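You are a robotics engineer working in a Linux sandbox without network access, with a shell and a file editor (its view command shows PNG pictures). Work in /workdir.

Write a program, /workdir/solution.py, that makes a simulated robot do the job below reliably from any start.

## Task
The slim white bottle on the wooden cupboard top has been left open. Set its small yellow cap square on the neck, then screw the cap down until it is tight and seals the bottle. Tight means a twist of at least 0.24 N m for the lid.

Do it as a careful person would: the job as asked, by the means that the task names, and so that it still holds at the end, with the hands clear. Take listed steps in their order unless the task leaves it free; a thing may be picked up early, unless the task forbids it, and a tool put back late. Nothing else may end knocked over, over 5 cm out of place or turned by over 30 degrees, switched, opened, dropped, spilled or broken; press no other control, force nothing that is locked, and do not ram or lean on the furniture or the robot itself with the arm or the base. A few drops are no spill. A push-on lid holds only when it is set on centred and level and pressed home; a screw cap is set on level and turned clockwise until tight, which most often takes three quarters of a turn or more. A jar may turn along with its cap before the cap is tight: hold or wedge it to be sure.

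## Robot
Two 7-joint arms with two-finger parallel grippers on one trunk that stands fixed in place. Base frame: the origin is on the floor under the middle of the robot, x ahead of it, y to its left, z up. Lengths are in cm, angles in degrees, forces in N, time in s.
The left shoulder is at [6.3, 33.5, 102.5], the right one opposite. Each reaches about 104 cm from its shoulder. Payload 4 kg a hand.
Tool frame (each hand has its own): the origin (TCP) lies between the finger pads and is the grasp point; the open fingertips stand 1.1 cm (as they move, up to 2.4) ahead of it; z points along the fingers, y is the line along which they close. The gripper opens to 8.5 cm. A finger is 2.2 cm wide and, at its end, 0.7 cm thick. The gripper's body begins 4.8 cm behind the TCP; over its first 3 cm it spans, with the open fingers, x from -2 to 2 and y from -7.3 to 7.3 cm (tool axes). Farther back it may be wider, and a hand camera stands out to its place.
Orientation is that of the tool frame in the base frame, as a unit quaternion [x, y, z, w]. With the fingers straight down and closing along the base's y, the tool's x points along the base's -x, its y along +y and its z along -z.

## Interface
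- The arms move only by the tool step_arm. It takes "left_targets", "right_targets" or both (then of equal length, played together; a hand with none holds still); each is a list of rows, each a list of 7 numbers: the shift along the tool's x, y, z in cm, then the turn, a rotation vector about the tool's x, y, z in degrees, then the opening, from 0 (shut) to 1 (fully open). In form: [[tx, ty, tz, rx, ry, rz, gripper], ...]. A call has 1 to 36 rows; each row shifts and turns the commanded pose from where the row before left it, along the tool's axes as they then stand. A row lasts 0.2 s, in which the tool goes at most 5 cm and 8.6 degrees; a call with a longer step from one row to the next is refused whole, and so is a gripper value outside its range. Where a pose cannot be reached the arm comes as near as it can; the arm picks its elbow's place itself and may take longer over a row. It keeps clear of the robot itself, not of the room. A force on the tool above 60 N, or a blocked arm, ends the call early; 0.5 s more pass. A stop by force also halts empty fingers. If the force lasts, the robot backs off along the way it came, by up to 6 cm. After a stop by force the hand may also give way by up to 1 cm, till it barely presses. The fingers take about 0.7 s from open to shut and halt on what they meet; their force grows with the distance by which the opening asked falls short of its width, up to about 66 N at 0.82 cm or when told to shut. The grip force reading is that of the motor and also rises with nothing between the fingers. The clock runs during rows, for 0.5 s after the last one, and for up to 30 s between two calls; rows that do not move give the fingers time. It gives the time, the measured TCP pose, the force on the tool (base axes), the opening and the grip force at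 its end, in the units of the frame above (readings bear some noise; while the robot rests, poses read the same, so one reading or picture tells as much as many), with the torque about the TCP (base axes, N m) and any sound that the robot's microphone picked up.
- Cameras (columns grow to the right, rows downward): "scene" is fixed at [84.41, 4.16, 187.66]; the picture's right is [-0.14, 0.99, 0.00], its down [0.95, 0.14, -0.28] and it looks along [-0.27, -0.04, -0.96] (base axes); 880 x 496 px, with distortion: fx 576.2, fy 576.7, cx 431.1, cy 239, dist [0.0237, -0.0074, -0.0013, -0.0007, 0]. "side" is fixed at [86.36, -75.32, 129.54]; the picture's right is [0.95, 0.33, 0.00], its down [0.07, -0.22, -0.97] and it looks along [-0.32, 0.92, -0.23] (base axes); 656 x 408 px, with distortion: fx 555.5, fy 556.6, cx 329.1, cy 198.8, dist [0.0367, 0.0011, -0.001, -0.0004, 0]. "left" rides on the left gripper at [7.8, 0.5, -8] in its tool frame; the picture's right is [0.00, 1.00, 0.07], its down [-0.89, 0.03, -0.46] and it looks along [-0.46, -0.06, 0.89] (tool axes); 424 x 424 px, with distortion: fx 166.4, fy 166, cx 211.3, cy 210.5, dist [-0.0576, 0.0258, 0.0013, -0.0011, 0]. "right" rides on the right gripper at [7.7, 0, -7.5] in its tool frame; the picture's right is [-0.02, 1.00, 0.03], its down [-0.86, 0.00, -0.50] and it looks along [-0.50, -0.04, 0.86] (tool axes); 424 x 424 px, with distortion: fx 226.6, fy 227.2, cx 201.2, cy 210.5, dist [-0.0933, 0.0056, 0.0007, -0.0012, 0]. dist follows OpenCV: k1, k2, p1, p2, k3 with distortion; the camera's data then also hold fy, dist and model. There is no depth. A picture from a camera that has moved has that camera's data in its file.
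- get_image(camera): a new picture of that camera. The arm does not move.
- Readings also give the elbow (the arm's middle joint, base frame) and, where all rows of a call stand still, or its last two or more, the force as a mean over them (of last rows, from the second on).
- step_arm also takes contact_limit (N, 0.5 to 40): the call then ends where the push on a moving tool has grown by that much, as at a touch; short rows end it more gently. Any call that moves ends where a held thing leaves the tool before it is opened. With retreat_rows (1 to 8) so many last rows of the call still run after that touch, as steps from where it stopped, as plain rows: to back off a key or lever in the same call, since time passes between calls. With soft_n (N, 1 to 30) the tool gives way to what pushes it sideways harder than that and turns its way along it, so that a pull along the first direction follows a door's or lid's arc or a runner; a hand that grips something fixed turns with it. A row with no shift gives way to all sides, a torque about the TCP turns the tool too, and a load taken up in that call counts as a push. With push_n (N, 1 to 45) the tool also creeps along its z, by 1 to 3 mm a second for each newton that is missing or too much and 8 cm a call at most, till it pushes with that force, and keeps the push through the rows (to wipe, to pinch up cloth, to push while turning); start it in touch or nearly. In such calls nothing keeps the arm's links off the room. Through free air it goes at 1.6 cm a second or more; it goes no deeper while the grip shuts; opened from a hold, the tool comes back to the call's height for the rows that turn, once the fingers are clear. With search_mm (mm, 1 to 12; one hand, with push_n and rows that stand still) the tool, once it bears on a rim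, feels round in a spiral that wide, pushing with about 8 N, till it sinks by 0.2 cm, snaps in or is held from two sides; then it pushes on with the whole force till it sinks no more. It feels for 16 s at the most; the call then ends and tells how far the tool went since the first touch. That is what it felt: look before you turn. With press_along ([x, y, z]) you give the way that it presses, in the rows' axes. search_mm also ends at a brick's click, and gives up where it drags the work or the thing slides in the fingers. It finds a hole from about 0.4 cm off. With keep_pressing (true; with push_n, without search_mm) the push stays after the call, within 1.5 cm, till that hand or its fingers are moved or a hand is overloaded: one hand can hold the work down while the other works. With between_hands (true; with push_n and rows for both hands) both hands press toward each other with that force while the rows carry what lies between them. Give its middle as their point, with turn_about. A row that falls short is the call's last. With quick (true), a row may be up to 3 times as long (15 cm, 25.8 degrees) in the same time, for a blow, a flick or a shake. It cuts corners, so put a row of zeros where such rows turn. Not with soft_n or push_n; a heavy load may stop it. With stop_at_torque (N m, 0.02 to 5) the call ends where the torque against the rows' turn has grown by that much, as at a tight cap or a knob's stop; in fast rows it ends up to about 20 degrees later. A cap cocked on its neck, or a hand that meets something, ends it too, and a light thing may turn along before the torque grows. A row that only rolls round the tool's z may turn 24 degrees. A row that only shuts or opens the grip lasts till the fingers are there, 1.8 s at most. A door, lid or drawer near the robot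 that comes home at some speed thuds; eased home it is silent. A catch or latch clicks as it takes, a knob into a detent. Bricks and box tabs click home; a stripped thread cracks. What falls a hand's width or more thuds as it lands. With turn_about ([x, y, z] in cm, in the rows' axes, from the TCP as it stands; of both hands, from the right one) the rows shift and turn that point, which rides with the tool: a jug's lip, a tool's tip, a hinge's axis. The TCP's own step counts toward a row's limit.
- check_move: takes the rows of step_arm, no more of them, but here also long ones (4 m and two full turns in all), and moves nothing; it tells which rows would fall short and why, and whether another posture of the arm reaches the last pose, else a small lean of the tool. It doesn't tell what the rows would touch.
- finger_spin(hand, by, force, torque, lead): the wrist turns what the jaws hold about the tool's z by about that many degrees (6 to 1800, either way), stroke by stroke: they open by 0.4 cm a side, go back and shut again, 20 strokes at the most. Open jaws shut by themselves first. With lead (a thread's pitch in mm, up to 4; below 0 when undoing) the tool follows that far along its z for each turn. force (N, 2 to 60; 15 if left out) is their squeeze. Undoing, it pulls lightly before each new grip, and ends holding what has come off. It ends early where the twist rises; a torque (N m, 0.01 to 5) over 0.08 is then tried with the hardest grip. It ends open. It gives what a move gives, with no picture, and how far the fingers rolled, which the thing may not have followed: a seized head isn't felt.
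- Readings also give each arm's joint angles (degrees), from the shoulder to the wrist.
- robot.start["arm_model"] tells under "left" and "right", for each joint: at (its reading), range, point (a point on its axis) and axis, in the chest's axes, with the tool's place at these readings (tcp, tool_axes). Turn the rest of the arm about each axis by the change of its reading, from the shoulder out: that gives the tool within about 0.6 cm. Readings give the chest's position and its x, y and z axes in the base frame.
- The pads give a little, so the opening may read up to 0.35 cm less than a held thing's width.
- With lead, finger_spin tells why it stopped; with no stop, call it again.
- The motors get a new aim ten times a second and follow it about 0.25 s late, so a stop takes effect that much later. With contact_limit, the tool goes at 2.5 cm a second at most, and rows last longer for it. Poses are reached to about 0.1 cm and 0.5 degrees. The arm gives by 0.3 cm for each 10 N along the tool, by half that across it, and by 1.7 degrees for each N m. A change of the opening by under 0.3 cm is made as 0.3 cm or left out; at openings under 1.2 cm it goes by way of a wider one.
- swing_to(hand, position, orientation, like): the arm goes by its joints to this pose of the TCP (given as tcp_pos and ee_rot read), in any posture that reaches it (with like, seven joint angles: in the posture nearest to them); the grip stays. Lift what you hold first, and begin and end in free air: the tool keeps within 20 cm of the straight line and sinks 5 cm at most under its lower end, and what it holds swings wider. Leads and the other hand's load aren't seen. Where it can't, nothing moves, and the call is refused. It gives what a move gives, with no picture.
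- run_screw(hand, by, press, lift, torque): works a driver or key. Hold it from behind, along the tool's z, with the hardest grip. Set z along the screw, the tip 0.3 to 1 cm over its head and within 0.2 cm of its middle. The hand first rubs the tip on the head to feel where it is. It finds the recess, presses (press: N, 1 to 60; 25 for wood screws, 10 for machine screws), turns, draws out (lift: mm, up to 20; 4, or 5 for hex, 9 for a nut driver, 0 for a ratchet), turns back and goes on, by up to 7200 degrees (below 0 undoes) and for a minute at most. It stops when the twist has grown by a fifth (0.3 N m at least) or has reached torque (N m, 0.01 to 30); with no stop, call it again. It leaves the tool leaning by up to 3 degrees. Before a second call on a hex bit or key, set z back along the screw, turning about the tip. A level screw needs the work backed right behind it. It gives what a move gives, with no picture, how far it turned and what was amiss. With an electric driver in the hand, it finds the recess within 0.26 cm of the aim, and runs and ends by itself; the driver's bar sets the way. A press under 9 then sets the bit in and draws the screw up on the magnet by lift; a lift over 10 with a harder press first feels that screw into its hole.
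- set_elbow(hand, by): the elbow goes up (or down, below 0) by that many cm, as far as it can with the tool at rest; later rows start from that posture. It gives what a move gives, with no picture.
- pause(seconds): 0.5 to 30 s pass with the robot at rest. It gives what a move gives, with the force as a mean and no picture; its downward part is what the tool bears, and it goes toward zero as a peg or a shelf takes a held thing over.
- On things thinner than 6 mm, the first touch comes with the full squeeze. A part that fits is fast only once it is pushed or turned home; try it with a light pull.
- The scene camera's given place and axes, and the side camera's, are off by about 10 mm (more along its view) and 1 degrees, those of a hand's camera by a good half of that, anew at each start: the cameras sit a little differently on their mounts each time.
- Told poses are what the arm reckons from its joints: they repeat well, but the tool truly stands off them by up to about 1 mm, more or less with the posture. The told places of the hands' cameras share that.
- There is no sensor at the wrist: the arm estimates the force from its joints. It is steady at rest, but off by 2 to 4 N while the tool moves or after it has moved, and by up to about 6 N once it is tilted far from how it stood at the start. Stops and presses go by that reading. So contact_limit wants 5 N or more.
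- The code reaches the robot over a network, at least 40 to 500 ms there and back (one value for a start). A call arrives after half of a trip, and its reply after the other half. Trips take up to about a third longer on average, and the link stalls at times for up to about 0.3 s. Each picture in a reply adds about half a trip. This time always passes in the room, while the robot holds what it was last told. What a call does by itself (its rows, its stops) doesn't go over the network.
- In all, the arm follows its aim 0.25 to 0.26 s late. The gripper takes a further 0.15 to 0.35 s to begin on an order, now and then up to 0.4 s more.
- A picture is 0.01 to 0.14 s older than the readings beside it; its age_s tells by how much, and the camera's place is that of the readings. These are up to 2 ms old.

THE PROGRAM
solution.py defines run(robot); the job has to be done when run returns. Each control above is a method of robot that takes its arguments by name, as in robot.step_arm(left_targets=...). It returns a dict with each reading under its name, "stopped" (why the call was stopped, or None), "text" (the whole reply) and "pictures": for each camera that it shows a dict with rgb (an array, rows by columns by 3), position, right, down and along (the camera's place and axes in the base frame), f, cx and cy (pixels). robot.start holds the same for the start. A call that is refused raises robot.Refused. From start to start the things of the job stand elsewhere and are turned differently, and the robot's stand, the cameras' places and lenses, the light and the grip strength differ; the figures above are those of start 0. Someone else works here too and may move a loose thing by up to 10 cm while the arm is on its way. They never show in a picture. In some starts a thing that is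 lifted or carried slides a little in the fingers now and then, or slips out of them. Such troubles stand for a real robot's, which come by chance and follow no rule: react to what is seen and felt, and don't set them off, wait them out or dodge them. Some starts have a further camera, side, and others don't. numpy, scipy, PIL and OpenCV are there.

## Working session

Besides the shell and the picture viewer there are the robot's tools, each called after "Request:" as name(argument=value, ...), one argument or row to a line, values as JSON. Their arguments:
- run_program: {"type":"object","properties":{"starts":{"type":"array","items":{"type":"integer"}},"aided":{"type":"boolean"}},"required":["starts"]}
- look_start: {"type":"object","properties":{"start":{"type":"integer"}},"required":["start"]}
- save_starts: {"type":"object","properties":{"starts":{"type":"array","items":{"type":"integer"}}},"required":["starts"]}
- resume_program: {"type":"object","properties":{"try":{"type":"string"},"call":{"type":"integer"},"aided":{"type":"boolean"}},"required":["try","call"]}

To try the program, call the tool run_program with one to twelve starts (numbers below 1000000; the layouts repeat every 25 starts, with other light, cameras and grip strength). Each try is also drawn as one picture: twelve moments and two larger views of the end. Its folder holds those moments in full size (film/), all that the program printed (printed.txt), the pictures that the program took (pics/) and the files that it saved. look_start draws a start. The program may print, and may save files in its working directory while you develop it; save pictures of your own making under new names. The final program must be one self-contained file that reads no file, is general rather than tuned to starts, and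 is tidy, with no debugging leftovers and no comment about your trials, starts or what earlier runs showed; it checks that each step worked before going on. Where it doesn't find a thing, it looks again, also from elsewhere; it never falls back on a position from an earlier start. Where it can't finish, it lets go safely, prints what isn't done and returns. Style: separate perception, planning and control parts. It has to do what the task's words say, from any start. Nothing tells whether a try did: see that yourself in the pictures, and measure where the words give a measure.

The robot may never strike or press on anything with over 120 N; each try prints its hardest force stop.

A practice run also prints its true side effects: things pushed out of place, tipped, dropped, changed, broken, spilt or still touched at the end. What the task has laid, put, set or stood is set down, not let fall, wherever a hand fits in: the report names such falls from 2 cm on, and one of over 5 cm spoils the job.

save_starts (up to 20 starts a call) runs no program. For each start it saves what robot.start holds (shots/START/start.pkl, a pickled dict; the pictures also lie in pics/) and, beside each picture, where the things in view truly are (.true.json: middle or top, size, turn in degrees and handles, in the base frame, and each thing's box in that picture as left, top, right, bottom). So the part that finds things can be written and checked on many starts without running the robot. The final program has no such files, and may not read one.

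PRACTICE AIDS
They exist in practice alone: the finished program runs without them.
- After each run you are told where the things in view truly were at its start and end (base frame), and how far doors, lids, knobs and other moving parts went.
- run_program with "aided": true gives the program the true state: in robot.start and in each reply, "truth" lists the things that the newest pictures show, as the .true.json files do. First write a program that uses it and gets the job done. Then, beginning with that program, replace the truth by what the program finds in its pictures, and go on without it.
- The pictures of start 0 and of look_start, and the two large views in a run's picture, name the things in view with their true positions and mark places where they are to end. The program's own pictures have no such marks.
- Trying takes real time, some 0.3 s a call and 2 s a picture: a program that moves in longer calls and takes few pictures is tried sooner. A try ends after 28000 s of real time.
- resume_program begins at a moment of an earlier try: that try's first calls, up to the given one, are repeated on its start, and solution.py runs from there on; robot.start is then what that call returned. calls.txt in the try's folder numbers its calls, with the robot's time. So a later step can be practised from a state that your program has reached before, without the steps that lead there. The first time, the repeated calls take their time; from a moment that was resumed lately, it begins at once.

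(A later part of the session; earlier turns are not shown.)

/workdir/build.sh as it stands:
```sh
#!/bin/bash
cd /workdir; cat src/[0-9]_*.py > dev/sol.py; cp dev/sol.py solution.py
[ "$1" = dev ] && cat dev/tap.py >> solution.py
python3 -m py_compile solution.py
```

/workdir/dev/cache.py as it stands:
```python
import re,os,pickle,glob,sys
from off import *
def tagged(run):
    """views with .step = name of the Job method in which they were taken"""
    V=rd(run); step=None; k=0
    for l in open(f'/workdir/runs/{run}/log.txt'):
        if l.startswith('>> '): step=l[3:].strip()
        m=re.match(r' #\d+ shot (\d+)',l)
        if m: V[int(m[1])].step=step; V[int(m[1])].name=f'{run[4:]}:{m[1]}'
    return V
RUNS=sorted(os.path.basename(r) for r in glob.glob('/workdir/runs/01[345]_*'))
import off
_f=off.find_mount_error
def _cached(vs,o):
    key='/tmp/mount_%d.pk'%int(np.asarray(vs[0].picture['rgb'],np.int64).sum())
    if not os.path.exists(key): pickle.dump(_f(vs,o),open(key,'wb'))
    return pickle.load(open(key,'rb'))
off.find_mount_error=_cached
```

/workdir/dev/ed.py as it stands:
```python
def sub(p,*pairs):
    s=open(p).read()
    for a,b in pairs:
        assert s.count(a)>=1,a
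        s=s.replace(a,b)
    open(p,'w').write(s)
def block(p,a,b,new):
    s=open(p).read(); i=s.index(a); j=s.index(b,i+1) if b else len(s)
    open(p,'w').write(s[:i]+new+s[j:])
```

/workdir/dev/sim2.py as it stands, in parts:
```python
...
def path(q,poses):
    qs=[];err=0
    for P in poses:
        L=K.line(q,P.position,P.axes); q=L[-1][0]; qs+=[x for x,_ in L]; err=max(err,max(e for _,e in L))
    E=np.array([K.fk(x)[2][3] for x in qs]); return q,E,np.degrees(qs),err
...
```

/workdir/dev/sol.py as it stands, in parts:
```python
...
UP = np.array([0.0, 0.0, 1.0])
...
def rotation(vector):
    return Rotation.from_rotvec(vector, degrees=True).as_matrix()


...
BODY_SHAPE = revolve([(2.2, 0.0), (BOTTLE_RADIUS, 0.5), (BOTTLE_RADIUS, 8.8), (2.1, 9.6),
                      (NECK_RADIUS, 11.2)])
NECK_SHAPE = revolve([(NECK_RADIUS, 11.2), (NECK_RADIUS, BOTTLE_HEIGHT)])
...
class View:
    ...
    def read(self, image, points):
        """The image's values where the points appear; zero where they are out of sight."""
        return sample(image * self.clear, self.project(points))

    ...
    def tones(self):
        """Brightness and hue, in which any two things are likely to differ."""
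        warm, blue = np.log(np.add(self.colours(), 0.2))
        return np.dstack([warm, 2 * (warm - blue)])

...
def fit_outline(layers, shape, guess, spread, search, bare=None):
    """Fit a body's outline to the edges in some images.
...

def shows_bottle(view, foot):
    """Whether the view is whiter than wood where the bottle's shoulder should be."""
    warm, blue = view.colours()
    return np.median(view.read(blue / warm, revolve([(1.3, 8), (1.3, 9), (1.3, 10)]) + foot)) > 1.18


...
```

```bash
cd /workdir/dev; cat > /tmp/e.py <<'E'
from ed import *
H,P,L,C=[f'/workdir/src/{n}.py' for n in ('0_head','1_perception','2_planning','3_control')]
sub(P,('''def shows_bottle''','''def measure_bottle_tilt(view, foot, pivot, hinge):
    """How far the carried bottle has swung about the line between the pads; 0 if that is not seen."""
    def shape(p):
        return [(part + foot - pivot) @ rotation(p[3] * hinge).T + pivot + p[:3] for part in (BODY_SHAPE, NECK_SHAPE)]

    layers = [(view, view.tones())]
    fit, support = max((fit_outline(layers, shape, [0, 0, 0, tilt], [0.3, 0.3, 0.5, 10], [0.5, 0.5, 1.0])
                        for tilt in (0, -15, 15)), key=lambda fit: fit[1])
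    return fit[3] if support > 0.45 else 0.0


def shows_bottle'''))
E
PYTHONPATH=. python3 /tmp/e.py; cd ..; ./build.sh dev; cd dev; cat > t13.py <<'E'
from cache import *
import time,copy
for r in sorted(sum((glob.glob(f'/workdir/runs/{a}*') for a in sys.argv[1:]),[])):
    r=os.path.basename(r)
    if 'measure_mouth' not in open(f'/workdir/runs/{r}/log.txt').read(): continue
    v=[v for v in tagged(r) if v.step=='sight_neck' and v.side=='left'][0]; p=v.pose; out=[]; t=time.time()
    for a,dz in ((0,0),(8,0),(-8,.5),(18,.6),(-22,0)):
        w=copy.copy(v); R=rotation(a*p.axes[:,1]); w.axes=R@v.axes; w.position=p.position+R@(v.position-p.position)-dz*UP
        out.append(measure_bottle_tilt(w,p.position-7.5*UP,p.position,p.axes[:,1]))
    print(r,np.round(out),'%.1fs'%((time.time()-t)/5))
E
python3 t13.py 023 027
```

```text
023_start19 [  2.  10.  -6.  20. -20.] 0.4s
023_start23 [ -0.   8.  -8.  18. -22.] 0.3s
023_start24 [  2.  10.  -6.  20. -20.] 0.3s
023_start3 [ -1.   7.  -9.  17. -23.] 0.3s
027_start10 [ -1.   7.  -9.  17. -23.] 0.3s
027_start26 [  2.  10.  -6.  19. -20.] 0.3s
027_start28 [  1.   9.  -7.  19. -15.] 0.3s
027_start30 [  0.   8.  -7.  18. -22.] 0.3s
027_start32 [  1.   9.  -7.  19. -21.] 0.3s
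027_start34 [  0.   8.  -7.  18. -22.] 0.3s
027_start35 [  0.   8.  -8.  18. -22.] 0.3s
027_start36 [  1.   9.  -7.  19. -21.] 0.3s
027_start37 [  1.   9.  -7.  19. -21.] 0.3s
027_start38 [ -0.   8.  -8.  16. -22.] 0.4s
027_start39 [  1.   9.  -7.  19. -21.] 0.3s
```

```bash
cd /workdir; ls; ls dev; wc -l src/*; cat src/0_head.py; cat build.sh
```

```text
__pycache__
build.sh
dev
dev_list.py
pics
runs
shots
solution.py
src
start0
cache.py
chk.py
common.py
drop.py
ed.py
explib.py
flip.py
kin.py
lg.sh
off.py
per.py
rel.py
show.py
sim2.py
sim3.py
sim_left.py
sol.py
t1.py
t10.py
t11.py
t12.py
t13.py
t2.py
t3.py
t4.py
t5.py
t6.py
t7.py
t8.py
t9.py
t_cal.py
t_cal2.py
t_mount.py
tap.py
tops.pk
tw.sh
  117 src/0_head.py
  446 src/1_perception.py
  367 src/2_planning.py
  566 src/3_control.py
 1496 total
"""Set the yellow cap on the open white bottle and screw it tight.

The left hand takes the bottle from the side, stands it where the right hand can work on it from
above, and holds it. The right hand fetches the cap, seats it on the neck and turns it until both
arms feel the twist. Then the bottle goes back to its place.

Lengths are in cm, angles in degrees, forces in N, twists in N m; places are in the base frame.
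"""
import itertools
from dataclasses import dataclass

import cv2
import numpy as np
from scipy import ndimage
from scipy.optimize import least_squares
from scipy.spatial import cKDTree
from scipy.spatial.transform import Rotation

CAP_RADIUS, CAP_HEIGHT = 1.4, 1.8
BOTTLE_RADIUS, BOTTLE_HEIGHT, NECK_RADIUS = 2.4, 12.5, 1.05
FULL_OPENING = 8.5
UP = np.array([0.0, 0.0, 1.0])


class Setback(Exception):
    """A step did not work out; it may be tried again."""
    weight = 1.0


class Slip(Setback):
    """A held thing left the fingers. That is no reason to doubt the step, so it counts for little."""
    weight = 0.2


class Failure(Exception):
    """The job cannot be finished."""


# ------------------------------------------------------------------------------------------------
# Geometry
# ------------------------------------------------------------------------------------------------

def rotation(vector):
    return Rotation.from_rotvec(vector, degrees=True).as_matrix()


def turn_between(start, goal):
    """The shortest rotation vector that takes one direction into the other."""
    return Rotation.align_vectors([goal], [start])[0].as_rotvec(degrees=True)


def tool_axes(heading, lean, roll=0.0):
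    """Tool axes with the fingers leaning from straight down toward a compass heading.

    With roll 0 the hand's camera is on the underside, with roll 180 on top.
    """
    return Rotation.from_euler("ZYZ", [heading, 180 - lean, roll], degrees=True).as_matrix()


def heading_of(vector):
    return np.degrees(np.arctan2(vector[1], vector[0]))


def roll_between(start, goal):
    """The part of the turn from some tool axes to others that is about the fingers' line."""
    return heading_of(rotation(turn_between(goal[:, 2], start[:, 2])) @ goal[:, 0] @ start)


def wrapped(angle):
    return (angle + 180) % 360 - 180


def level_direction(heading):
    return np.array([np.cos(np.radians(heading)), np.sin(np.radians(heading)), 0.0])


def level_distance(a, b):
    return np.linalg.norm((a - b)[..., :2], axis=-1)


def at_height(point, height):
    return np.array([point[0], point[1], height])


def unit(vectors):
    return vectors / (np.linalg.norm(vectors, axis=-1, keepdims=True) + 1e-9)


def lattice(*axes):
    return np.stack(np.meshgrid(*axes, indexing="ij"), -1).reshape(-1, len(axes)).astype(float)


def fingertip_reach(opening):
    """How far the fingertips stand ahead of the TCP: they advance as the linkage closes."""
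    return np.sqrt(5.715 ** 2 - (opening / 2 - 0.56) ** 2) - 3.264


def revolve(profile):
    """Corners of a round body about z, from (radius, height) pairs."""
    angles = np.linspace(0, 2 * np.pi, 36, endpoint=False)
    return np.array([[r * np.cos(a), r * np.sin(a), h] for r, h in profile for a in angles])


def meeting_point(origins, directions):
    """The point nearest to some rays, and its distance from the farthest of them."""
    across = [np.eye(3) - np.outer(d, d) / (d @ d) for d in directions]
    point = np.linalg.lstsq(sum(across), sum(a @ o for a, o in zip(across, origins)), rcond=None)[0]
    return point, max(np.linalg.norm(a @ (point - o)) for a, o in zip(across, origins))


def meeting_point_at(height, origins, directions):
    """The point at some height that is nearest to some rays; a short ray counts the most."""
    across = [(np.eye(3) - np.outer(d, d) / (d @ d)) / (d @ d) for d in directions]
    pull = sum(a @ (o - height * UP) for a, o in zip(across, origins))
    return np.append(np.linalg.solve(sum(across)[:2, :2], pull[:2]), height)


#!/bin/bash
cd /workdir; cat src/[0-9]_*.py > dev/sol.py; cp dev/sol.py solution.py
[ "$1" = dev ] && cat dev/tap.py >> solution.py
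python3 -m py_compile solution.py
```

```bash
cd /workdir; cat src/1_perception.py
```

```text
# ------------------------------------------------------------------------------------------------
# Perception
# ------------------------------------------------------------------------------------------------

CAP_SHAPE = revolve([(CAP_RADIUS, -CAP_HEIGHT / 2), (CAP_RADIUS - 0.03, CAP_HEIGHT / 2 - 0.2),
                     (CAP_RADIUS - 0.2, CAP_HEIGHT / 2)])
BODY_SHAPE = revolve([(2.2, 0.0), (BOTTLE_RADIUS, 0.5), (BOTTLE_RADIUS, 8.8), (2.1, 9.6),
                      (NECK_RADIUS, 11.2)])
NECK_SHAPE = revolve([(NECK_RADIUS, 11.2), (NECK_RADIUS, BOTTLE_HEIGHT)])
MOUTH_SHAPE = revolve([(NECK_RADIUS, BOTTLE_HEIGHT)])
SEARCH_X, SEARCH_Y, SEARCH_Z = (46.0, 104.0), (-45.0, 45.0), (84.0, 98.0)


@dataclass
class Cap:
    """The cap's middle, and the direction from there to its closed end."""
    middle: np.ndarray
    axis: np.ndarray

    @property
    def upright(self):
        return self.axis[2] > 0.7


@dataclass
class Worktop:
    """The cupboard top. Its front edge is x = a + b y, its right end y = a + b x, for pairs (a, b)."""
    height: float
    front: np.ndarray
    end: np.ndarray
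    clutter: np.ndarray = None

    def depth_of(self, points):
        return points[..., 0] - self.front[0] - self.front[1] * points[..., 1]

    def inset_of(self, points):
        return points[..., 1] - self.end[0] - self.end[1] * points[..., 0]


def lies_on_side(axis):
    return abs(axis[2]) < 0.7


def rest_height(axis):
    return CAP_RADIUS if lies_on_side(axis) else CAP_HEIGHT / 2


def along(shape, axis):
    return shape @ rotation(turn_between(UP, axis)).T


class View:
    """A picture from a hand's camera, with the camera's corrected place and axes."""

    def __init__(self, picture, position, axes):
        self.picture, self.position, self.axes = picture, position, axes
        self.rgb = cv2.GaussianBlur(np.asarray(picture["rgb"], np.float32), (0, 0), 0.7)
        self.focal = np.array([picture["f"], picture.get("fy", picture["f"])])
        self.centre = np.array([picture["cx"], picture["cy"]])
        self.distortion = np.array(picture.get("dist", np.zeros(5)), float)
        self.clear = np.pad(np.ones(np.subtract(self.rgb.shape[:2], 2), np.float32), 1)

    def cover(self, parts):
        """Mark what some convex parts hide."""
        for part in parts:
            cv2.fillConvexPoly(self.clear, cv2.convexHull(self.project(part).round().astype(np.int32)), 0)

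    def project(self, points):
        local = (points - self.position) @ self.axes
        depth = np.maximum(local[..., 2], 1e-2)
        x, y = np.clip(local[..., 0] / depth, -5, 5), np.clip(local[..., 1] / depth, -5, 5)
        k1, k2, p1, p2, k3 = self.distortion
        r2 = np.minimum(x * x + y * y, 2.5)
        gain = 1 + r2 * (k1 + r2 * (k2 + r2 * k3))
        u = x * gain + 2 * p1 * x * y + p2 * (r2 + 2 * x * x)
        v = y * gain + 2 * p2 * x * y + p1 * (r2 + 2 * y * y)
        return np.stack([u, v], -1) * self.focal + self.centre

    def read(self, image, points):
        """The image's values where the points appear; zero where they are out of sight."""
        return sample(image * self.clear, self.project(points))

    def shows(self, points):
        return self.read(1, points) > 0.5

    def colours(self):
        """Warm (red and green) and blue levels of each pixel, as multiples of the wood's."""
        warm, blue = self.rgb[..., :2].mean(axis=2) + 4, self.rgb[..., 2] + 4
        spots = lattice(np.arange(56, 95), np.arange(-25, 30), [np.mean(SEARCH_Z)])
        warms, blues = self.read(warm, spots), self.read(blue, spots)
        excess = warms - blues
        wood = excess > 0.5 * np.percentile(excess[excess > 0], 90) if np.any(excess > 0) else None
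        if wood is None:
            return warm / warm.mean(), blue / blue.mean()
        level = np.median(warms[wood])
        return warm / level, blue / (level * np.median(blues[wood] / warms[wood]))

    def tones(self):
        """Brightness and hue, in which any two things are likely to differ."""
        warm, blue = np.log(np.add(self.colours(), 0.2))
        return np.dstack([warm, 2 * (warm - blue)])

    def yellowness(self):
        """Zero on the wood, lit or shaded; above zero on the cap, just below on other things."""
        warm, blue = self.colours()
        return np.maximum((warm - blue) / (warm + 0.15), -0.1)

    def cap_tones(self):
        """Yellowness and brightness by the light round about, which leaves edges where they are."""
        warm, blue = self.colours()
        light = cv2.GaussianBlur(warm, (0, 0), 6) + 0.1
        return np.dstack([np.maximum((warm - blue) / light, -0.1), 0.5 * warm / light])

    def paleness(self):
        """From 0 on the wood to 1 on things that are neither wood-coloured nor dark."""
        warm, blue = self.colours()
        return np.clip((blue / warm - 1.1) / 0.5, 0, 1) * np.clip((blue - 0.7) / 0.3, 0, 1)


def sample(image, pixels):
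    if image.ndim == 3:
        return np.stack([sample(channel, pixels) for channel in cv2.split(image)], -1)
    return ndimage.map_coordinates(image, [pixels[..., 1], pixels[..., 0]], order=1, mode="nearest")


def contrast(image, pixels, steps):
    """How much a grey image falls across some pixels, or how much a coloured one changes there."""
    fall = sample(image, pixels - steps) - sample(image, pixels + steps)
    return np.linalg.norm(fall, axis=-1) if image.ndim == 3 else fall


def outline(view, corners, count=80):
    """Even stations round a convex body's outline, as mixes of its corners, and their normals."""
    pixels = view.project(corners)
    first = cv2.convexHull(pixels.astype(np.float32), returnPoints=False).ravel()
    second = np.roll(first, -1)
    sides = pixels[second] - pixels[first]
    lengths = np.linalg.norm(sides, axis=1) + 1e-9
    ends = np.cumsum(lengths)
    stations = (np.arange(count) + 0.5) / count * ends[-1]
    side = np.searchsorted(ends, stations)
    share = (ends[side] - stations) / lengths[side]
    mix = np.zeros((count, len(corners)))
    mix[np.arange(count), first[side]] += share
    mix[np.arange(count), second[side]] += 1 - share
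    return mix, sides[side][:, ::-1] * [1, -1] / lengths[side, None]


def find_edges(image, pixels, normals, reach):
    """Where the contrast peaks along each normal, and how strong it is there."""
    offsets = np.arange(-reach, reach + 0.01, 0.25)
    profile = contrast(image, pixels[:, None] + offsets[:, None] * normals[:, None], normals[:, None])
    best, strength = profile.argmax(axis=1), profile.max(axis=1)
    weight = np.maximum(profile - 0.6 * strength[:, None], 0)
    weight *= np.abs(offsets - offsets[best, None]) <= 1.5
    shift = (weight * offsets).sum(axis=1) / (weight.sum(axis=1) + 1e-9)
    strength[(best == 0) | (best == len(offsets) - 1)] = 0
    return pixels + shift[:, None] * normals, strength


def fit_outline(layers, shape, guess, spread, search, bare=None):
    """Fit a body's outline to the edges in some images.

    layers holds (view, image) pairs; the body stands out there by a contrast of about 1.
    shape(parameters) gives the corners of its convex parts; the first three parameters shift it.
    spread is how far each parameter is likely off the guess, search how far to shift at first.
    bare(points) tells which points of the guessed body nothing is in the way of.
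    Returns the parameters and the share of the outline that lies on an edge.
    """
    def trace(parameters):
        traces, parts = [], shape(parameters)
        for (view, image), (index, part) in itertools.product(layers, enumerate(parts)):
            mix, normals = outline(view, part)
            keep = view.shows(mix @ part)
            for other in parts if index else []:
                hull = cv2.convexHull(view.project(other).astype(np.float32))
                keep &= [cv2.pointPolygonTest(hull, pixel, True) < 0.3 for pixel in view.project(mix @ part)]
            if bare is not None:
                keep &= bare(mix @ shape(guess)[index])
            traces.append((view, image, index, mix[keep], normals[keep]))
        return traces

    def misses(parameters, traces, edges):
        """In pixels. The last parameter is by how much all edges lie outside the outline."""
        parts = shape(parameters[:-1])
        return np.concatenate([((view.project(mix @ parts[index]) - edge) * normals).sum(axis=1)
                               for (view, _, index, mix, normals), edge in zip(traces, edges)]) + parameters[-1]

    def softened(miss, scale):
        return np.sign(miss) * np.sqrt(np.log1p((miss / scale) ** 2))

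    guess = np.asarray(guess, float)
    shifts = lattice(*(np.linspace(-s, s, 17 if s else 1) for s in search))
    score = -0.5 * ((shifts / np.maximum(search, 1e-6)) ** 2).sum(axis=1)
    for view, image, index, mix, normals in trace(guess):
        pixels = view.project(mix @ shape(guess)[index] + shifts[:, None])
        score += np.clip(contrast(image, pixels, 2 * normals), -0.5, 0.5).sum(axis=1)
    expected, spread = np.append(guess, 0), np.append(spread, 0.5)
    parameters = expected.copy()
    parameters[:3] += shifts[np.argmax(score)]

    for reach in (6, 4, 3, 3):
        traces, parts = trace(parameters[:-1]), shape(parameters[:-1])
        edges, strengths = zip(*(find_edges(image, view.project(mix @ parts[index]), normals, reach)
                                 for view, image, index, mix, normals in traces))
        trust = np.clip((np.concatenate(strengths) - 0.06) / 0.1, 0, 1)
        parameters = parameters + least_squares(
            lambda change: np.append(0.6 * trust * softened(misses(parameters + change, traces, edges), reach / 4),
                                     (parameters + change - expected) / spread),
            np.zeros(len(parameters))).x
    on_edge = (np.abs(misses(parameters, traces, edges)) < 1) & (trust > 0.3)
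    return parameters[:-1], on_edge.sum() / max(len(on_edge), 1)


def pad_shape(opening, side):
    """Corners of one finger's pad, in the tool frame."""
    tip, arc = fingertip_reach(opening), np.radians([0, 30, 60, 90])
    rim = [*zip(0.63 + 0.45 * np.sin(arc), 0.45 - 0.45 * np.cos(arc)), (1.08, 3.6)]
    return np.array([[sign * x, side * (opening / 2 + depth), tip - back]
                     for x, back in rim for sign in (-1, 1) for depth in (0, 0.67)])


def gripper_parts(opening):
    """The convex parts of the gripper that stand in its own camera's view, in the tool frame."""
    half, tip = opening / 2, fingertip_reach(opening)
    finger = [(1.1, half, tip), (1.1, half + 0.9, tip), (1.1, half, tip - 4), (1.4, half + 1.9, tip - 3.4)]
    links = [(2, half, tip - 4), (2, half + 1.6, tip - 3.8), (1.6, half + 3.2, tip - 5.2), (2, 0.6, -7),
             (2, 0.6, -10), (2, half + 3.2, -10)]
    palm = [(2, -1, -4.8), (2, 4, -4.8), (3.8, -1, -9), (3.8, 4, -9)]
    return [np.array([(sign * x, side * y, z) for x, y, z in part for sign in (-1, 1)])
            for part in (finger, links, palm) for side in (-1, 1)]


def find_mount_error(views, opening):
    """The turn and shift that put a camera where it sees its own open fingers from.

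    The views are given in the tool frame, and so is the result. Unclear views correct nothing.
    """
    def stands_free(points):
        return fingertip_reach(opening) - points[:, 2] < np.where(points[:, 0] > 0, 0.9, 3.0)

    pads, eye = [pad_shape(opening, side) for side in (-1, 1)], views[0].position
    layers = [(view, (view.rgb[..., 2] - 2 * view.rgb[..., 0]) / 120) for view in views]
    error, support = fit_outline(
        layers, lambda p: [(pad + p[:3] - eye) @ rotation(p[3:]) + eye for pad in pads],
        np.zeros(6), [0.6] * 3 + [0.3] * 3, [1.7] * 3, stands_free)
    return (rotation(error[3:]), -error[:3]) if support > 0.4 else (np.eye(3), np.zeros(3))


def spot_cap(view, top, near=None):
    """Roughly where a cap-sized yellow patch lies on the top, anywhere or near a place; or None."""
    spots = lattice(np.arange(*SEARCH_X, 0.4), np.arange(*SEARCH_Y, 0.4), [top.height + 1.1])
    spots = spots[top.depth_of(spots) > -1 if near is None else level_distance(spots, near) < 2.5]
    yellow, sight = view.yellowness(), unit(spots - view.position)
    down = unit(np.cross(sight, view.axes[:, 0]))
    right = np.cross(down, sight)

    def ring(radius):
        return np.sort([view.read(yellow, spots + radius * (np.cos(a) * right + np.sin(a) * down))
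                        for a in np.radians(range(0, 360, 45))], axis=0)

    likeness = ring(0.6).mean(axis=0) - np.maximum(ring(2.4)[-2], 0)
    return spots[np.argmax(likeness)] if likeness.max() > (0.17 if near is None else 0.1) else None


def fit_cap(view, table, spot, axis):
    """A cap that rests on the top near a spot, and the share of its outline that is seen."""
    sight, corners = spot - view.position, along(CAP_SHAPE, axis)
    middle = view.position + sight * (table + rest_height(axis) - view.position[2]) / sight[2]
    fit, support = fit_outline([(view, view.cap_tones())], lambda p: [corners @ rotation(p[3] * UP).T + p[:3]],
                               np.append(middle, 0), [1.5, 1.5, 0.001, 20], [1.6, 1.6, 0])
    return Cap(fit[:3], rotation(fit[3] * UP) @ axis), support


def find_cap(view, table, expected):
    """The cap, if it rests on the top about as expected; else None."""
    cap, support = fit_cap(view, table, expected.middle, expected.axis)
    yellow = np.percentile(view.read(view.yellowness(), cap.middle + 0.8 * along(CAP_SHAPE, cap.axis)), 60)
    return cap if support > 0.3 and yellow > 0.12 and level_distance(cap.middle, expected.middle) < 1.5 else None


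def closedness(view, cap):
    """Evidence that the cap's axis points to its closed end: the open end has a dark part within its rim."""
    facing, warm = unit(view.position - cap.middle) @ cap.axis, view.colours()[0]
    end, spokes = cap.middle + np.sign(facing) * CAP_HEIGHT / 2 * cap.axis, along(revolve([(1, 0)]), cap.axis)
    inside, rim = (view.read(warm, end + np.multiply.outer(radii, spokes))
                   for radii in ([0.3, 0.55, 0.8], [1.0, 1.15, 1.3]))
    dark, bright = np.percentile(inside, [7, 93])
    evenness = dark / (min(bright, np.percentile(rim.max(axis=0), 70)) + 1e-9)
    return facing * np.clip(evenness - 0.78, -0.15, 0.15)


def find_cap_lie(views, top, near):
    """The cap as it rests on the top near a place, on either end or on its side; or None."""
    sightings = [(view, spot) for view in views if (spot := spot_cap(view, top, near)) is not None]
    if len(sightings) < 2:
        return None
    sightings.sort(key=lambda sighting: unit(sighting[0].position - sighting[1])[2])
    steep, spot = sightings[-1]
    sideways, _ = max((fit_cap(steep, top.height, spot, level_direction(heading)) for heading in range(0, 180, 30)),
                      key=lambda fit: fit[1])

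    def assess(axis):
        caps, supports = zip(*(fit_cap(view, top.height, spot, axis) for view, spot in sightings))
        evidence = sum(closedness(view, cap) for (view, _), cap in zip(sightings, caps))
        merit = sum(supports) + (0 if lies_on_side(axis) else 2 * abs(evidence) - 0.2)
        return merit / len(caps), Cap(caps[-1].middle, np.copysign(1, evidence) * caps[-1].axis)

    merit, cap = max(assess(UP), assess(sideways.axis), key=lambda lie: lie[0])
    return cap if merit > 0.55 else None


def shows_cap_on(view, foot):
    """Whether the view is yellow where a cap on the bottle would be."""
    return np.median(view.read(view.yellowness(), revolve([(0.6, BOTTLE_HEIGHT + 0.8)]) + foot)) > 0.15


def measure_cap(views, guess, hinge):
    """The cap, held or on the neck, near a guess from which it may have tipped about hinge."""
    corners = along(CAP_SHAPE, guess.axis)
    fits = [fit_outline([(view, view.cap_tones()[..., 0])],
                        lambda p: [corners @ rotation(hinge * p[3]).T + p[:3]],
                        np.append(guess.middle, 0), [0.3, 0.3, 0.3, 5], [0.8] * 3) for view in views]
    middle, miss = meeting_point([view.position for view in views],
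                                 [fit[:3] - view.position for view, (fit, _) in zip(views, fits)])
    if miss > 0.3 or min(support for _, support in fits) < 0.25:
        raise Setback("the cap is not seen where it should be")
    return Cap(middle, rotation(hinge * fits[0][0][3]) @ guess.axis)


def measure_mouth(views, guess):
    """The middle of the held bottle's mouth, from the mouth's rim, the neck and the shoulder."""
    parts = [part - BOTTLE_HEIGHT * UP for part in (MOUTH_SHAPE, NECK_SHAPE, BODY_SHAPE)]
    fits = [fit_outline([(view, view.tones())], lambda p: [part + p for part in parts], guess,
                        [0.5] * 3, [1.0] * 3, lambda points: points[:, 2] > guess[2] - 3.3) for view in views]
    middle, miss = meeting_point([view.position for view in views],
                                 [fit - view.position for view, (fit, _) in zip(views, fits)])
    if miss > 0.3 or min(support for _, support in fits) < 0.25:
        raise Setback("the bottle's mouth is not seen where it should be")
    return middle


def bottle_likeness(view, feet):
    """How much a view looks like a slim pale upright body at each place, up to 1."""
    pale = 2 * view.paleness() - 1
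    sideways = unit(np.cross(feet - view.position, UP))
    nearer = np.cross(sideways, UP)

    def band(side, heights=(1.5, 4, 6.5, 9)):
        return np.mean([view.read(pale, feet + side * sideways + h * UP) for h in heights], axis=0)

    body = np.minimum(band(-1.3) - band(-3.5), band(1.3) - band(3.5))
    foot = view.read(pale, feet + 1.2 * nearer + 0.5 * UP) - view.read(pale, feet + 4.2 * nearer)
    neck = band(0, (10.5, 11.5)) - (band(-2.8, (12,)) + band(2.8, (12,)) + band(0, (15.5,))) / 3
    return 0.3 * body + 0.1 * foot + 0.1 * neck


def fit_bottle(views, guess, search):
    """The middle of the bottle's foot, if the bottle stands near the guess; else None."""
    layers = [(view, view.tones()) for view in views]
    for _ in range(2):
        foot, support = fit_outline(layers, lambda p: [BODY_SHAPE + p, NECK_SHAPE + p], guess, search, search)
        if level_distance(foot, guess) < 1.2:
            break
        guess = at_height(foot, guess[2])
    return foot if support > 0.45 and all(shows_bottle(view, foot) for view in views) else None


def measure_bottle_tilt(view, foot, pivot, hinge):
    """How far the carried bottle has swung about the line between the pads; 0 if that is not seen."""
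    def shape(p):
        return [(part + foot - pivot) @ rotation(p[3] * hinge).T + pivot + p[:3] for part in (BODY_SHAPE, NECK_SHAPE)]

    layers = [(view, view.tones())]
    fit, support = max((fit_outline(layers, shape, [0, 0, 0, tilt], [0.3, 0.3, 0.5, 10], [0.5, 0.5, 1.0])
                        for tilt in (0, -15, 15)), key=lambda fit: fit[1])
    return fit[3] if support > 0.45 else 0.0


def shows_bottle(view, foot):
    """Whether the view is whiter than wood where the bottle's shoulder should be."""
    warm, blue = view.colours()
    return np.median(view.read(blue / warm, revolve([(1.3, 8), (1.3, 9), (1.3, 10)]) + foot)) > 1.18


def find_bottle(views):
    """The middle of the standing bottle's foot, where two or more views agree on it; else None."""
    feet = lattice(np.arange(*SEARCH_X), np.arange(*SEARCH_Y), np.arange(*SEARCH_Z))
    likeness = np.array([bottle_likeness(view, feet) for view in views])
    best = np.argmax(likeness.sum(axis=0) + 2 * np.sort(likeness, axis=0)[-2])
    witnesses = [view for view, score in zip(views, likeness[:, best]) if score > 0.35]
    return fit_bottle(witnesses, feet[best], [1.5, 1.5, 1.5]) if len(witnesses) > 1 else None


def find_front_edge(views, table):
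    """The line along which the wood ends and the cupboard's painted front begins."""
    lines = lattice(np.arange(40, 66, 0.25), np.arange(-0.25, 0.25, 0.01))
    ys = np.arange(-25.0, 35.0, 2.0)
    points = np.stack(np.broadcast_arrays(lines[:, :1] + lines[:, 1:] * ys, ys, table - 1.8), -1)
    step, score = np.array([0.7, 0, 0]), 0
    for view in views:
        pale = view.paleness()
        score += (view.read(pale, points - step) - view.read(pale, points + step)).mean(axis=1)
    return lines[np.argmax(score)]


def find_right_end(views, bottle, slant):
    """The seam, to the right of the bottle, where the cupboard top meets the next one."""
    lines = lattice(np.arange(SEARCH_Y[0], bottle[1] - 1, 0.25), slant + np.linspace(-0.03, 0.03, 7))
    lines[:, 0] -= lines[:, 1] * bottle[0]
    xs = np.arange(60.0, 95.0, 1.5)
    points = np.stack(np.broadcast_arrays(xs, lines[:, :1] + lines[:, 1:] * xs, bottle[2]), -1)
    score = 0
    for view in views:
        tones = sample(view.tones(), view.project(points + lattice([0], [-0.7, 0, 0.7], [0])[:, None, None]))
        score += np.percentile(np.linalg.norm(np.diff(tones, axis=0), axis=3).sum(axis=0), 30, axis=1)
    return lines[np.argmax(score)] if score.max() > 0.06 * len(views) else np.array([SEARCH_Y[0], 0])


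def find_clutter(views, top, bottle):
    """Spots on the top where no view shows bare wood, other than the bottle's own."""
    xs, ys = np.arange(*SEARCH_X), np.arange(*SEARCH_Y)
    spots = lattice(xs, ys, [top.height + 2]).reshape(len(xs), len(ys), 3)
    inside, beyond = top.depth_of(spots) > 2, top.inset_of(spots) < 0
    bare, other = np.zeros_like(inside), np.zeros_like(inside)
    for view in views:
        warm, blue = view.colours()
        blueness, seen = view.read(blue / warm, spots), inside & view.shows(spots)
        covered = np.zeros_like(seen)
        for board in (seen & beyond, seen & ~beyond):
            covered |= board & (blueness > 1.25 * (np.percentile(blueness[board], 30) if board.sum() > 300 else 1))
        bare |= seen & ~ndimage.binary_dilation(covered)
        unexplained = np.ones_like(warm)
        hull = cv2.convexHull(view.project(revolve([(3.6, -0.9), (3.6, 14.5)]) + bottle).astype(np.int32))
        cv2.fillConvexPoly(unexplained, hull, 0)
        other |= covered & (view.read(unexplained, spots) > 0.5)
    return spots[ndimage.binary_opening(other & ~bare, np.ones((2, 2)))] - 2 * UP


def find_worktop(side_view, top_views, bottle):
    front = find_front_edge(top_views, bottle[2])
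    top = Worktop(bottle[2], front, find_right_end(top_views, bottle, -front[1]))
    top.clutter = find_clutter([side_view, *top_views], top, bottle)
    return top
```

```bash
cd /workdir; cat src/2_planning.py
```

```text
# ------------------------------------------------------------------------------------------------
# Planning
# ------------------------------------------------------------------------------------------------

SHOULDERS = {"left": np.array([6.0, 33.3, 102.5]), "right": np.array([6.0, -33.3, 102.5])}
WRIST_TO_TCP = 31.0
CAMERA_PLACE = np.array([7.7, 0.0, -7.7])
WRIST_RANGE = (27.0, 71.8)
HOLD_HEIGHT, HOLD_LEAN = 7.5, 85.0
BOTTLE_APPROACH = ((8.0, 12.0), (7.0, 5.0), (4.0, 0.5), (0.0, 0.0))
CAP_OPENING, RELEASE_OPENING = 5.2, 4.4
HOVER_GAP = 2.8
LOW_HEIGHT, CARRY_HEIGHT, TRANSIT_HEIGHT = 5.5, 18.0, 24.0
PINCH_LEANS = (20, 27, 34, 41)
PUT_HEADING = 5.0
STAND_SLACK = 0.8


@dataclass
class Pose:
    position: np.ndarray
    axes: np.ndarray

    def shifted(self, shift):
        return Pose(self.position + shift, self.axes)

    def backed_to(self, height):
        """The pose drawn back along the fingers until the TCP is at that height."""
        return self.shifted(self.axes[:, 2] * (height - self.position[2]) / self.axes[2, 2])

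    def rolled(self, angle):
        return Pose(self.position, self.axes @ rotation([0, 0, angle]))

    def turn_to(self, goal):
        """The rotation vector, in this pose's axes, that leads to another's."""
        return Rotation.from_matrix(self.axes.T @ goal.axes).as_rotvec(degrees=True)

    def toward(self, goal, share):
        return Pose(self.position + share * (goal.position - self.position),
                    self.axes @ rotation(share * self.turn_to(goal)))

    def place_of(self, local):
        return self.position + local @ self.axes.T

    def local(self, place):
        return (place - self.position) @ self.axes

    def cap_in_hand(self, cap):
        return Cap(self.local(cap.middle), cap.axis @ self.axes)

    def cap_in_room(self, held):
        return Cap(self.place_of(held.middle), self.axes @ held.axis)


# Where each hand waits, and its arm's posture there: the left elbow points away from the wall.
READY = {"left": Pose(np.array([64.0, 14.0, 117.0]), tool_axes(-35, 75, 180)),
         "right": Pose(np.array([50.0, -12.0, 128.0]), tool_axes(5, 24))}
POSTURES = {"left": [43, 14, 49, 116, 64, -47, -56], "right": [10, 14, -35, 54, 22, 94, 148]}
LOOKOUTS = [READY["right"],
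            Pose(np.array([55.0, -32.0, 126.0]), tool_axes(22, 26, 36)),
            Pose(np.array([60.0, -8.0, 122.0]), tool_axes(5, 26))]


def hand_boxes(opening):
    """Lower and upper corners of the boxes that enclose a hand, in its tool frame."""
    half = opening / 2
    boxes = np.array([(-1.1, 1.1, half + 0.8, -2, fingertip_reach(opening)),  # pads
                      (-2, 2, half + 2.5, -4.5, -1),                          # finger links
                      (-2, 2, max(6.4, half + 3.1), -9, -4.5),                # knuckles
                      (-4.3, 4.3, 4.3, -36, -9),                              # wrist
                      (4, 10.3, 2, -12, -8),                                  # camera
                      (4, 9.4, 4.6, -16.5, -13),                              # sensor head
                      (-5.6, -3, 2, -12.5, -8)])                              # connector
    return boxes[:, [0, 2, 3]] * [1, -1, 1], boxes[:, [1, 2, 4]]


def hand_balls(pose, opening):
    """A hand as an obstacle: rows of x, y, z and radius."""
    points = [lattice(*(np.linspace(a + 1, b - 1, int((b - a) / 2.5) + 1) for a, b in zip(low, high)))
              for low, high in zip(*hand_boxes(opening))]
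    return np.pad(pose.place_of(np.vstack(points)), ((0, 0), (0, 1)), constant_values=1.2)


def holder_balls(hold):
    """The left hand and the bottle in it."""
    sizes = [(h, BOTTLE_RADIUS) for h in (1, 3, 5, 7, 9)] + [(11, 1.6), (12.2, 1.3)]
    bottle = [[*(hold.position + (h - HOLD_HEIGHT) * UP), radius] for h, radius in sizes]
    return np.vstack([bottle, hand_balls(hold, 2 * BOTTLE_RADIUS)])


def clutter_balls(top):
    """Clutter of unknown height, taken to be as tall as a mug."""
    return np.array([[*(spot + h * UP), 0.8] for spot in top.clutter for h in (2, 5.5, 9)]).reshape(-1, 4)


def clearance(pose, opening, balls):
    """The least distance between a hand and some obstacles."""
    balls = balls[level_distance(balls[:, :3], pose.position) < 30]
    low, high = hand_boxes(opening)
    local = pose.local(balls[:, :3])[:, None]
    gaps = np.linalg.norm(local - np.clip(local, low, high), axis=2) - balls[:, 3:]
    return gaps.min(initial=10.0)


def wrist_of(pose):
    return pose.position - WRIST_TO_TCP * pose.axes[:, 2]


def overreach(side, pose):
    """By how much a pose is too near or too far for that arm."""
    stretch = np.linalg.norm(wrist_of(pose) - SHOULDERS[side])
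    return max(WRIST_RANGE[0] - stretch, stretch - WRIST_RANGE[1], 0)


def shortfall(value, wanted):
    return np.maximum(wanted - value, 0)


def easy_hold_heading(foot):
    """The left hand points along its arm when far out, and more across it when near."""
    reach = foot - SHOULDERS["left"]
    return heading_of(reach) - np.interp(np.hypot(*reach[:2]), [65, 90], [20, 8])


def hold_pose(foot, heading=None, back=0.0, rise=0.0):
    """The left hand round the bottle, or so far back from it and above."""
    heading = easy_hold_heading(foot) if heading is None else heading
    return Pose(foot + (HOLD_HEIGHT + rise) * UP - back * level_direction(heading),
                tool_axes(heading, HOLD_LEAN, 180))


def plan_hold_heading(foot, top):
    """The heading from which to take the bottle. The wrist stays inside the shoulder's line."""
    clutter, easy = clutter_balls(top), easy_hold_heading(foot)

    def cost(heading):
        poses = [hold_pose(foot, heading, *stage) for stage in BOTTLE_APPROACH]
        return abs(heading - easy) + max(100 * overreach("left", pose)
                                         + 30 * shortfall(SHOULDERS["left"][1] + 5, wrist_of(pose)[1])
                                         + 15 * shortfall(clearance(pose, FULL_OPENING, clutter), 2)
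                                         for pose in poses)

    heading = min(easy + np.arange(-30, 31, 3), key=cost)
    if overreach("left", hold_pose(foot, heading)) > 1.5:
        raise Failure("the bottle is out of the left hand's reach")
    return heading


def lowest_fingertip(pose, opening):
    return pose.place_of(lattice([-1.1, 1.1], [-opening / 2, opening / 2], [fingertip_reach(opening)]))[:, 2].min()


def pinch_pose(middle, floor, axes):
    """The right hand round the cap, aimed at its top, the shut fingertips just above floor."""
    pose = Pose(middle + CAP_HEIGHT / 2 * UP, axes)
    return pose.backed_to(pose.position[2] + floor + 0.25 - lowest_fingertip(pose, 2 * CAP_RADIUS))


def raised(pose, height):
    """The right hand drawn up from a pose. To stay in reach it backs a little or, if upright, leans outward."""
    rise = max(height - pose.position[2], 0)
    if pose.axes[2, 2] > -0.99:
        return pose.shifted(rise * (UP - 0.364 * level_direction(heading_of(pose.axes[:, 2]))))
    hinge = level_direction(heading_of(pose.position - SHOULDERS["right"]) - 90)
    return Pose(pose.position + rise * UP, rotation(np.clip(2.5 * (rise - 4), 0, 20) * hinge) @ pose.axes)


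def way_over(start, goal, height, wrist_angle):
    """Poses that lead up to a height, round the way that the wrist has room for, and over a goal."""
    first, last = raised(start, height), raised(goal, height)
    angle = wrist_angle - (wrapped(wrist_angle - roll_between(first.axes, last.axes) - 15) + 15)
    return [first, first.rolled(angle / 2), first.rolled(angle), last] if abs(angle) > 60 else [first, last]


def way_clearance(way, opening, balls):
    return min(clearance(start.toward(goal, share), opening, balls)
               for start, goal in zip(way, way[1:]) for share in np.linspace(0, 1, 10))


def plan_carry(start, goal, wrist_angle, top, hold):
    """The lowest free way on which to carry the cap."""
    obstacles = np.vstack([holder_balls(hold), clutter_balls(top)])
    for height in top.height + np.array([LOW_HEIGHT, CARRY_HEIGHT, TRANSIT_HEIGHT]):
        way = way_over(start, goal, max(height, goal.position[2]), wrist_angle)
        if way_clearance(way, 2 * CAP_RADIUS, obstacles) > 2:
            break
    return way


def seating_heading(hold):
    """The right hand's heading at which both cameras see the cap, from well apart."""
    return heading_of(hold.axes[:, 2]) + 48


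def sits_square(cap, mouth):
    """Whether the cap is level and has sunk over the neck."""
    return cap.axis[2] > np.cos(np.radians(9)) and cap.middle[2] - mouth[2] < CAP_HEIGHT / 2 + 0.3


def settled(axis):
    """The axis of a cap once it has been let go on the top."""
    return unit(axis * ([1, 1, 0] if lies_on_side(axis) else UP))


def turns_left(axis):
    """How many times a cap that is put down like this has to be taken and turned to be upright.

    Rolling a half-leaning hand over turns the cap by a quarter, which stands it upright if its
    closed end faced the hand. Any other cap on its side has to be swivelled first.
    """
    if axis[2] > 0.98:
        return 0
    if abs(axis[2]) > 0.2:
        return np.inf
    return 1 if axis @ level_direction(PUT_HEADING) < -0.9 else 2


def plan_put_axes(cap, axes):
    """Given the tool's axes as it takes a cap: the turns then left, and the axes to put it down with."""
    choices = [tool_axes(PUT_HEADING, lean) for lean in (*PINCH_LEANS, 0)]
    choices += [tool_axes(PUT_HEADING, lean, 180) for lean in (0, 90 - PINCH_LEANS[-1])]
    return min(((turns_left(put @ (cap.axis @ axes)), put) for put in choices), key=lambda choice: choice[0])


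def cap_grips(cap):
    """Tool axes that bring the pads flat against the cap, as (cost, axes)."""
    outward = heading_of(cap.middle - SHOULDERS["right"])
    swings, grips = (15, 30, 45, 60, 80), []
    if lies_on_side(cap.axis):
        swing = (outward - heading_of(cap.axis) + 10) % 180 - 10
        swings, grips = [(swing + 10) % 90 - 10], [(0, tool_axes(outward - swing, 0))]
    return grips + [(0.05 * swing + 0.3 * (lean - PINCH_LEANS[0]), tool_axes(outward - swing, lean))
                    for swing, lean in itertools.product(swings, PINCH_LEANS)]


def cap_pinches(cap, top):
    """The ways to take the cap from the top, as (cost, pose), the cheapest first."""
    clutter, pinches = clutter_balls(top), []
    for cost, axes in cap_grips(cap):
        pose = pinch_pose(cap.middle, top.height, axes)
        if overreach("right", pose) + overreach("right", raised(pose, top.height + TRANSIT_HEIGHT)) == 0:
            cost += 10 * shortfall(clearance(pose, CAP_OPENING, clutter), 2)
            cost += 0 if cap.upright else 12 * plan_put_axes(cap, axes)[0]
            pinches += [(cost, pose)] if cost < np.inf else []
    if not pinches:
        raise Failure("the cap is out of the right hand's reach")
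    return sorted(pinches, key=lambda pinch: pinch[0])


def best_pinch(pinches, hold):
    """The best (cost, pose) while the left hand holds the bottle."""
    obstacles, best = holder_balls(hold), (np.inf, None)
    for cost, pose in pinches:
        if cost >= best[0]:
            break
        gap = min(clearance(raised(pose, pose.position[2] + rise), CAP_OPENING, obstacles) for rise in (0, 5))
        best = min(best, (cost + 25 * shortfall(gap, 3), pose), key=lambda pinch: pinch[0])
    return best


def plan_end_look(cap, top, hold):
    """A pose from which the right hand's camera looks at an end of a cap that lies on its side."""
    obstacles = np.vstack([holder_balls(hold), clutter_balls(top)])

    def cost(pose):
        sight = unit(pose.place_of(CAMERA_PLACE) - cap.middle)
        return (abs(abs(sight @ cap.axis) - 0.7) + overreach("right", pose)
                + shortfall(clearance(pose, CAP_OPENING, obstacles), 2))

    poses = [raised(pinch, top.height + height).rolled(angle) for _, pinch in cap_pinches(cap, top)
             for height in (8, 12, CARRY_HEIGHT) for angle in (0, 90, 180, 270)]
    return min((pose.shifted(2 * pose.axes[:, 0] * [1, 1, 0]) for pose in poses), key=cost)


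def turning_pinch(cap, floor, axes, put_axes):
    """A pinch that keeps the fingertips off the top both where the cap is taken and where it is put."""
    put_middle = at_height(cap.middle, floor + rest_height(put_axes @ (cap.axis @ axes)))
    middle = max(pinch_pose(cap.middle, floor, axes).local(cap.middle),
                 pinch_pose(put_middle, floor, put_axes).local(put_middle), key=lambda middle: middle[2])
    return Pose(cap.middle - axes @ middle, axes)


def upright_overreach(point):
    return overreach("right", Pose(point, tool_axes(0, 0)))


def suits_screwing(foot, slack=0.0):
    return upright_overreach(foot + (BOTTLE_HEIGHT + 3) * UP) <= slack


def clutter_distance(points, top):
    if len(top.clutter) == 0:
        return np.full(points.shape[:-1], np.inf)
    return cKDTree(top.clutter[:, :2]).query(points[..., :2])[0]


def free_spots(top):
    spots = lattice(np.arange(50, 82), np.arange(-30, 26), [top.height])
    return spots[(top.depth_of(spots) > 4) & (top.inset_of(spots) > -2)]


def crampedness(spots, top):
    """A cost for being near the top's edges or the things on it."""
    return (0.3 * shortfall(top.depth_of(spots), 12) ** 2 + shortfall(top.inset_of(spots), 6) ** 2
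            + 5 * shortfall(clutter_distance(spots, top), 10))


def plan_put(held, axes, top, hold):
    """The pose that puts the held cap down on a free spot, in reach of the upright hand."""
    spots, obstacles = free_spots(top), np.vstack([holder_balls(hold), clutter_balls(top)])
    costs = crampedness(spots, top) + [10 * upright_overreach(spot + [3, 0, 3]) for spot in spots]
    best_cost, best_pose = np.inf, None
    for index in np.argsort(costs):
        if costs[index] >= best_cost:
            break
        pose = Pose(spots[index] + rest_height(axes @ held.axis) * UP - axes @ held.middle, axes)
        cost = costs[index] + 15 * shortfall(clearance(pose, CAP_OPENING, obstacles), 5)
        if cost < best_cost:
            best_cost, best_pose = cost, pose
    return best_pose


def plan_stand(foot, top, cap=None):
    """Where to stand the bottle: in reach for screwing and, if the cap is given, out of its way.

    Where no spot does both, one that frees the cap is chosen. For a cap that has to be turned
    over, the bottle stands well to the left.
    """
    spots = np.vstack([foot, free_spots(top)])
    costs = 0.5 * level_distance(spots, foot) + crampedness(spots, top)
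    if cap is None or cap.upright:
        suited = np.array([suits_screwing(foot, STAND_SLACK), *map(suits_screwing, spots[1:])])
        costs += (1000 if cap is None else 35) * ~suited
    if cap is not None:
        costs += 4 * shortfall(spots[:, 1], max(cap.middle[1] - 3, -np.inf if cap.upright else 13))
    costs[0] -= 3
    clutter, pinches = clutter_balls(top), None if cap is None else cap_pinches(cap, top)
    best_cost, best_spot = np.inf, None
    for index in np.argsort(costs):
        cost, spot = costs[index], spots[index]
        if cost >= best_cost:
            break
        hold = hold_pose(spot)
        cost += 100 * overreach("left", hold) + 15 * shortfall(clearance(hold, FULL_OPENING, clutter), 2)
        if cap is not None:
            cost += best_pinch(pinches, hold)[0] - pinches[0][0]
        if cost < best_cost:
            best_cost, best_spot = cost, spot
    return best_spot


def plan_route(start, goal, top, cap=None):
    """Places to carry the bottle through, low over the top, round the cap and the clutter."""
    bends = np.vstack([(start + goal) / 2, lattice(np.arange(50, 95, 2), np.arange(-32, 24, 2), [start[2]])])
    shares = np.linspace(0, 1, 20)[:, None, None]
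    paths = np.concatenate([start + shares * (bends - start), bends + shares * (goal - bends)])
    costs = (level_distance(bends, start) + level_distance(bends, goal)
             + 10 * shortfall(clutter_distance(paths, top), 9).max(axis=0)
             + 10 * shortfall(np.minimum(top.depth_of(bends), top.inset_of(bends)), 5)
             + 10 * shortfall(97, level_distance(bends, SHOULDERS["left"])))
    if cap is not None:
        costs += 30 * shortfall(level_distance(paths, cap.middle), 6).max(axis=0)
    costs[0] -= 0.1
    best = np.argmin(costs)
    return [bends[best], goal] if best else [goal]
```

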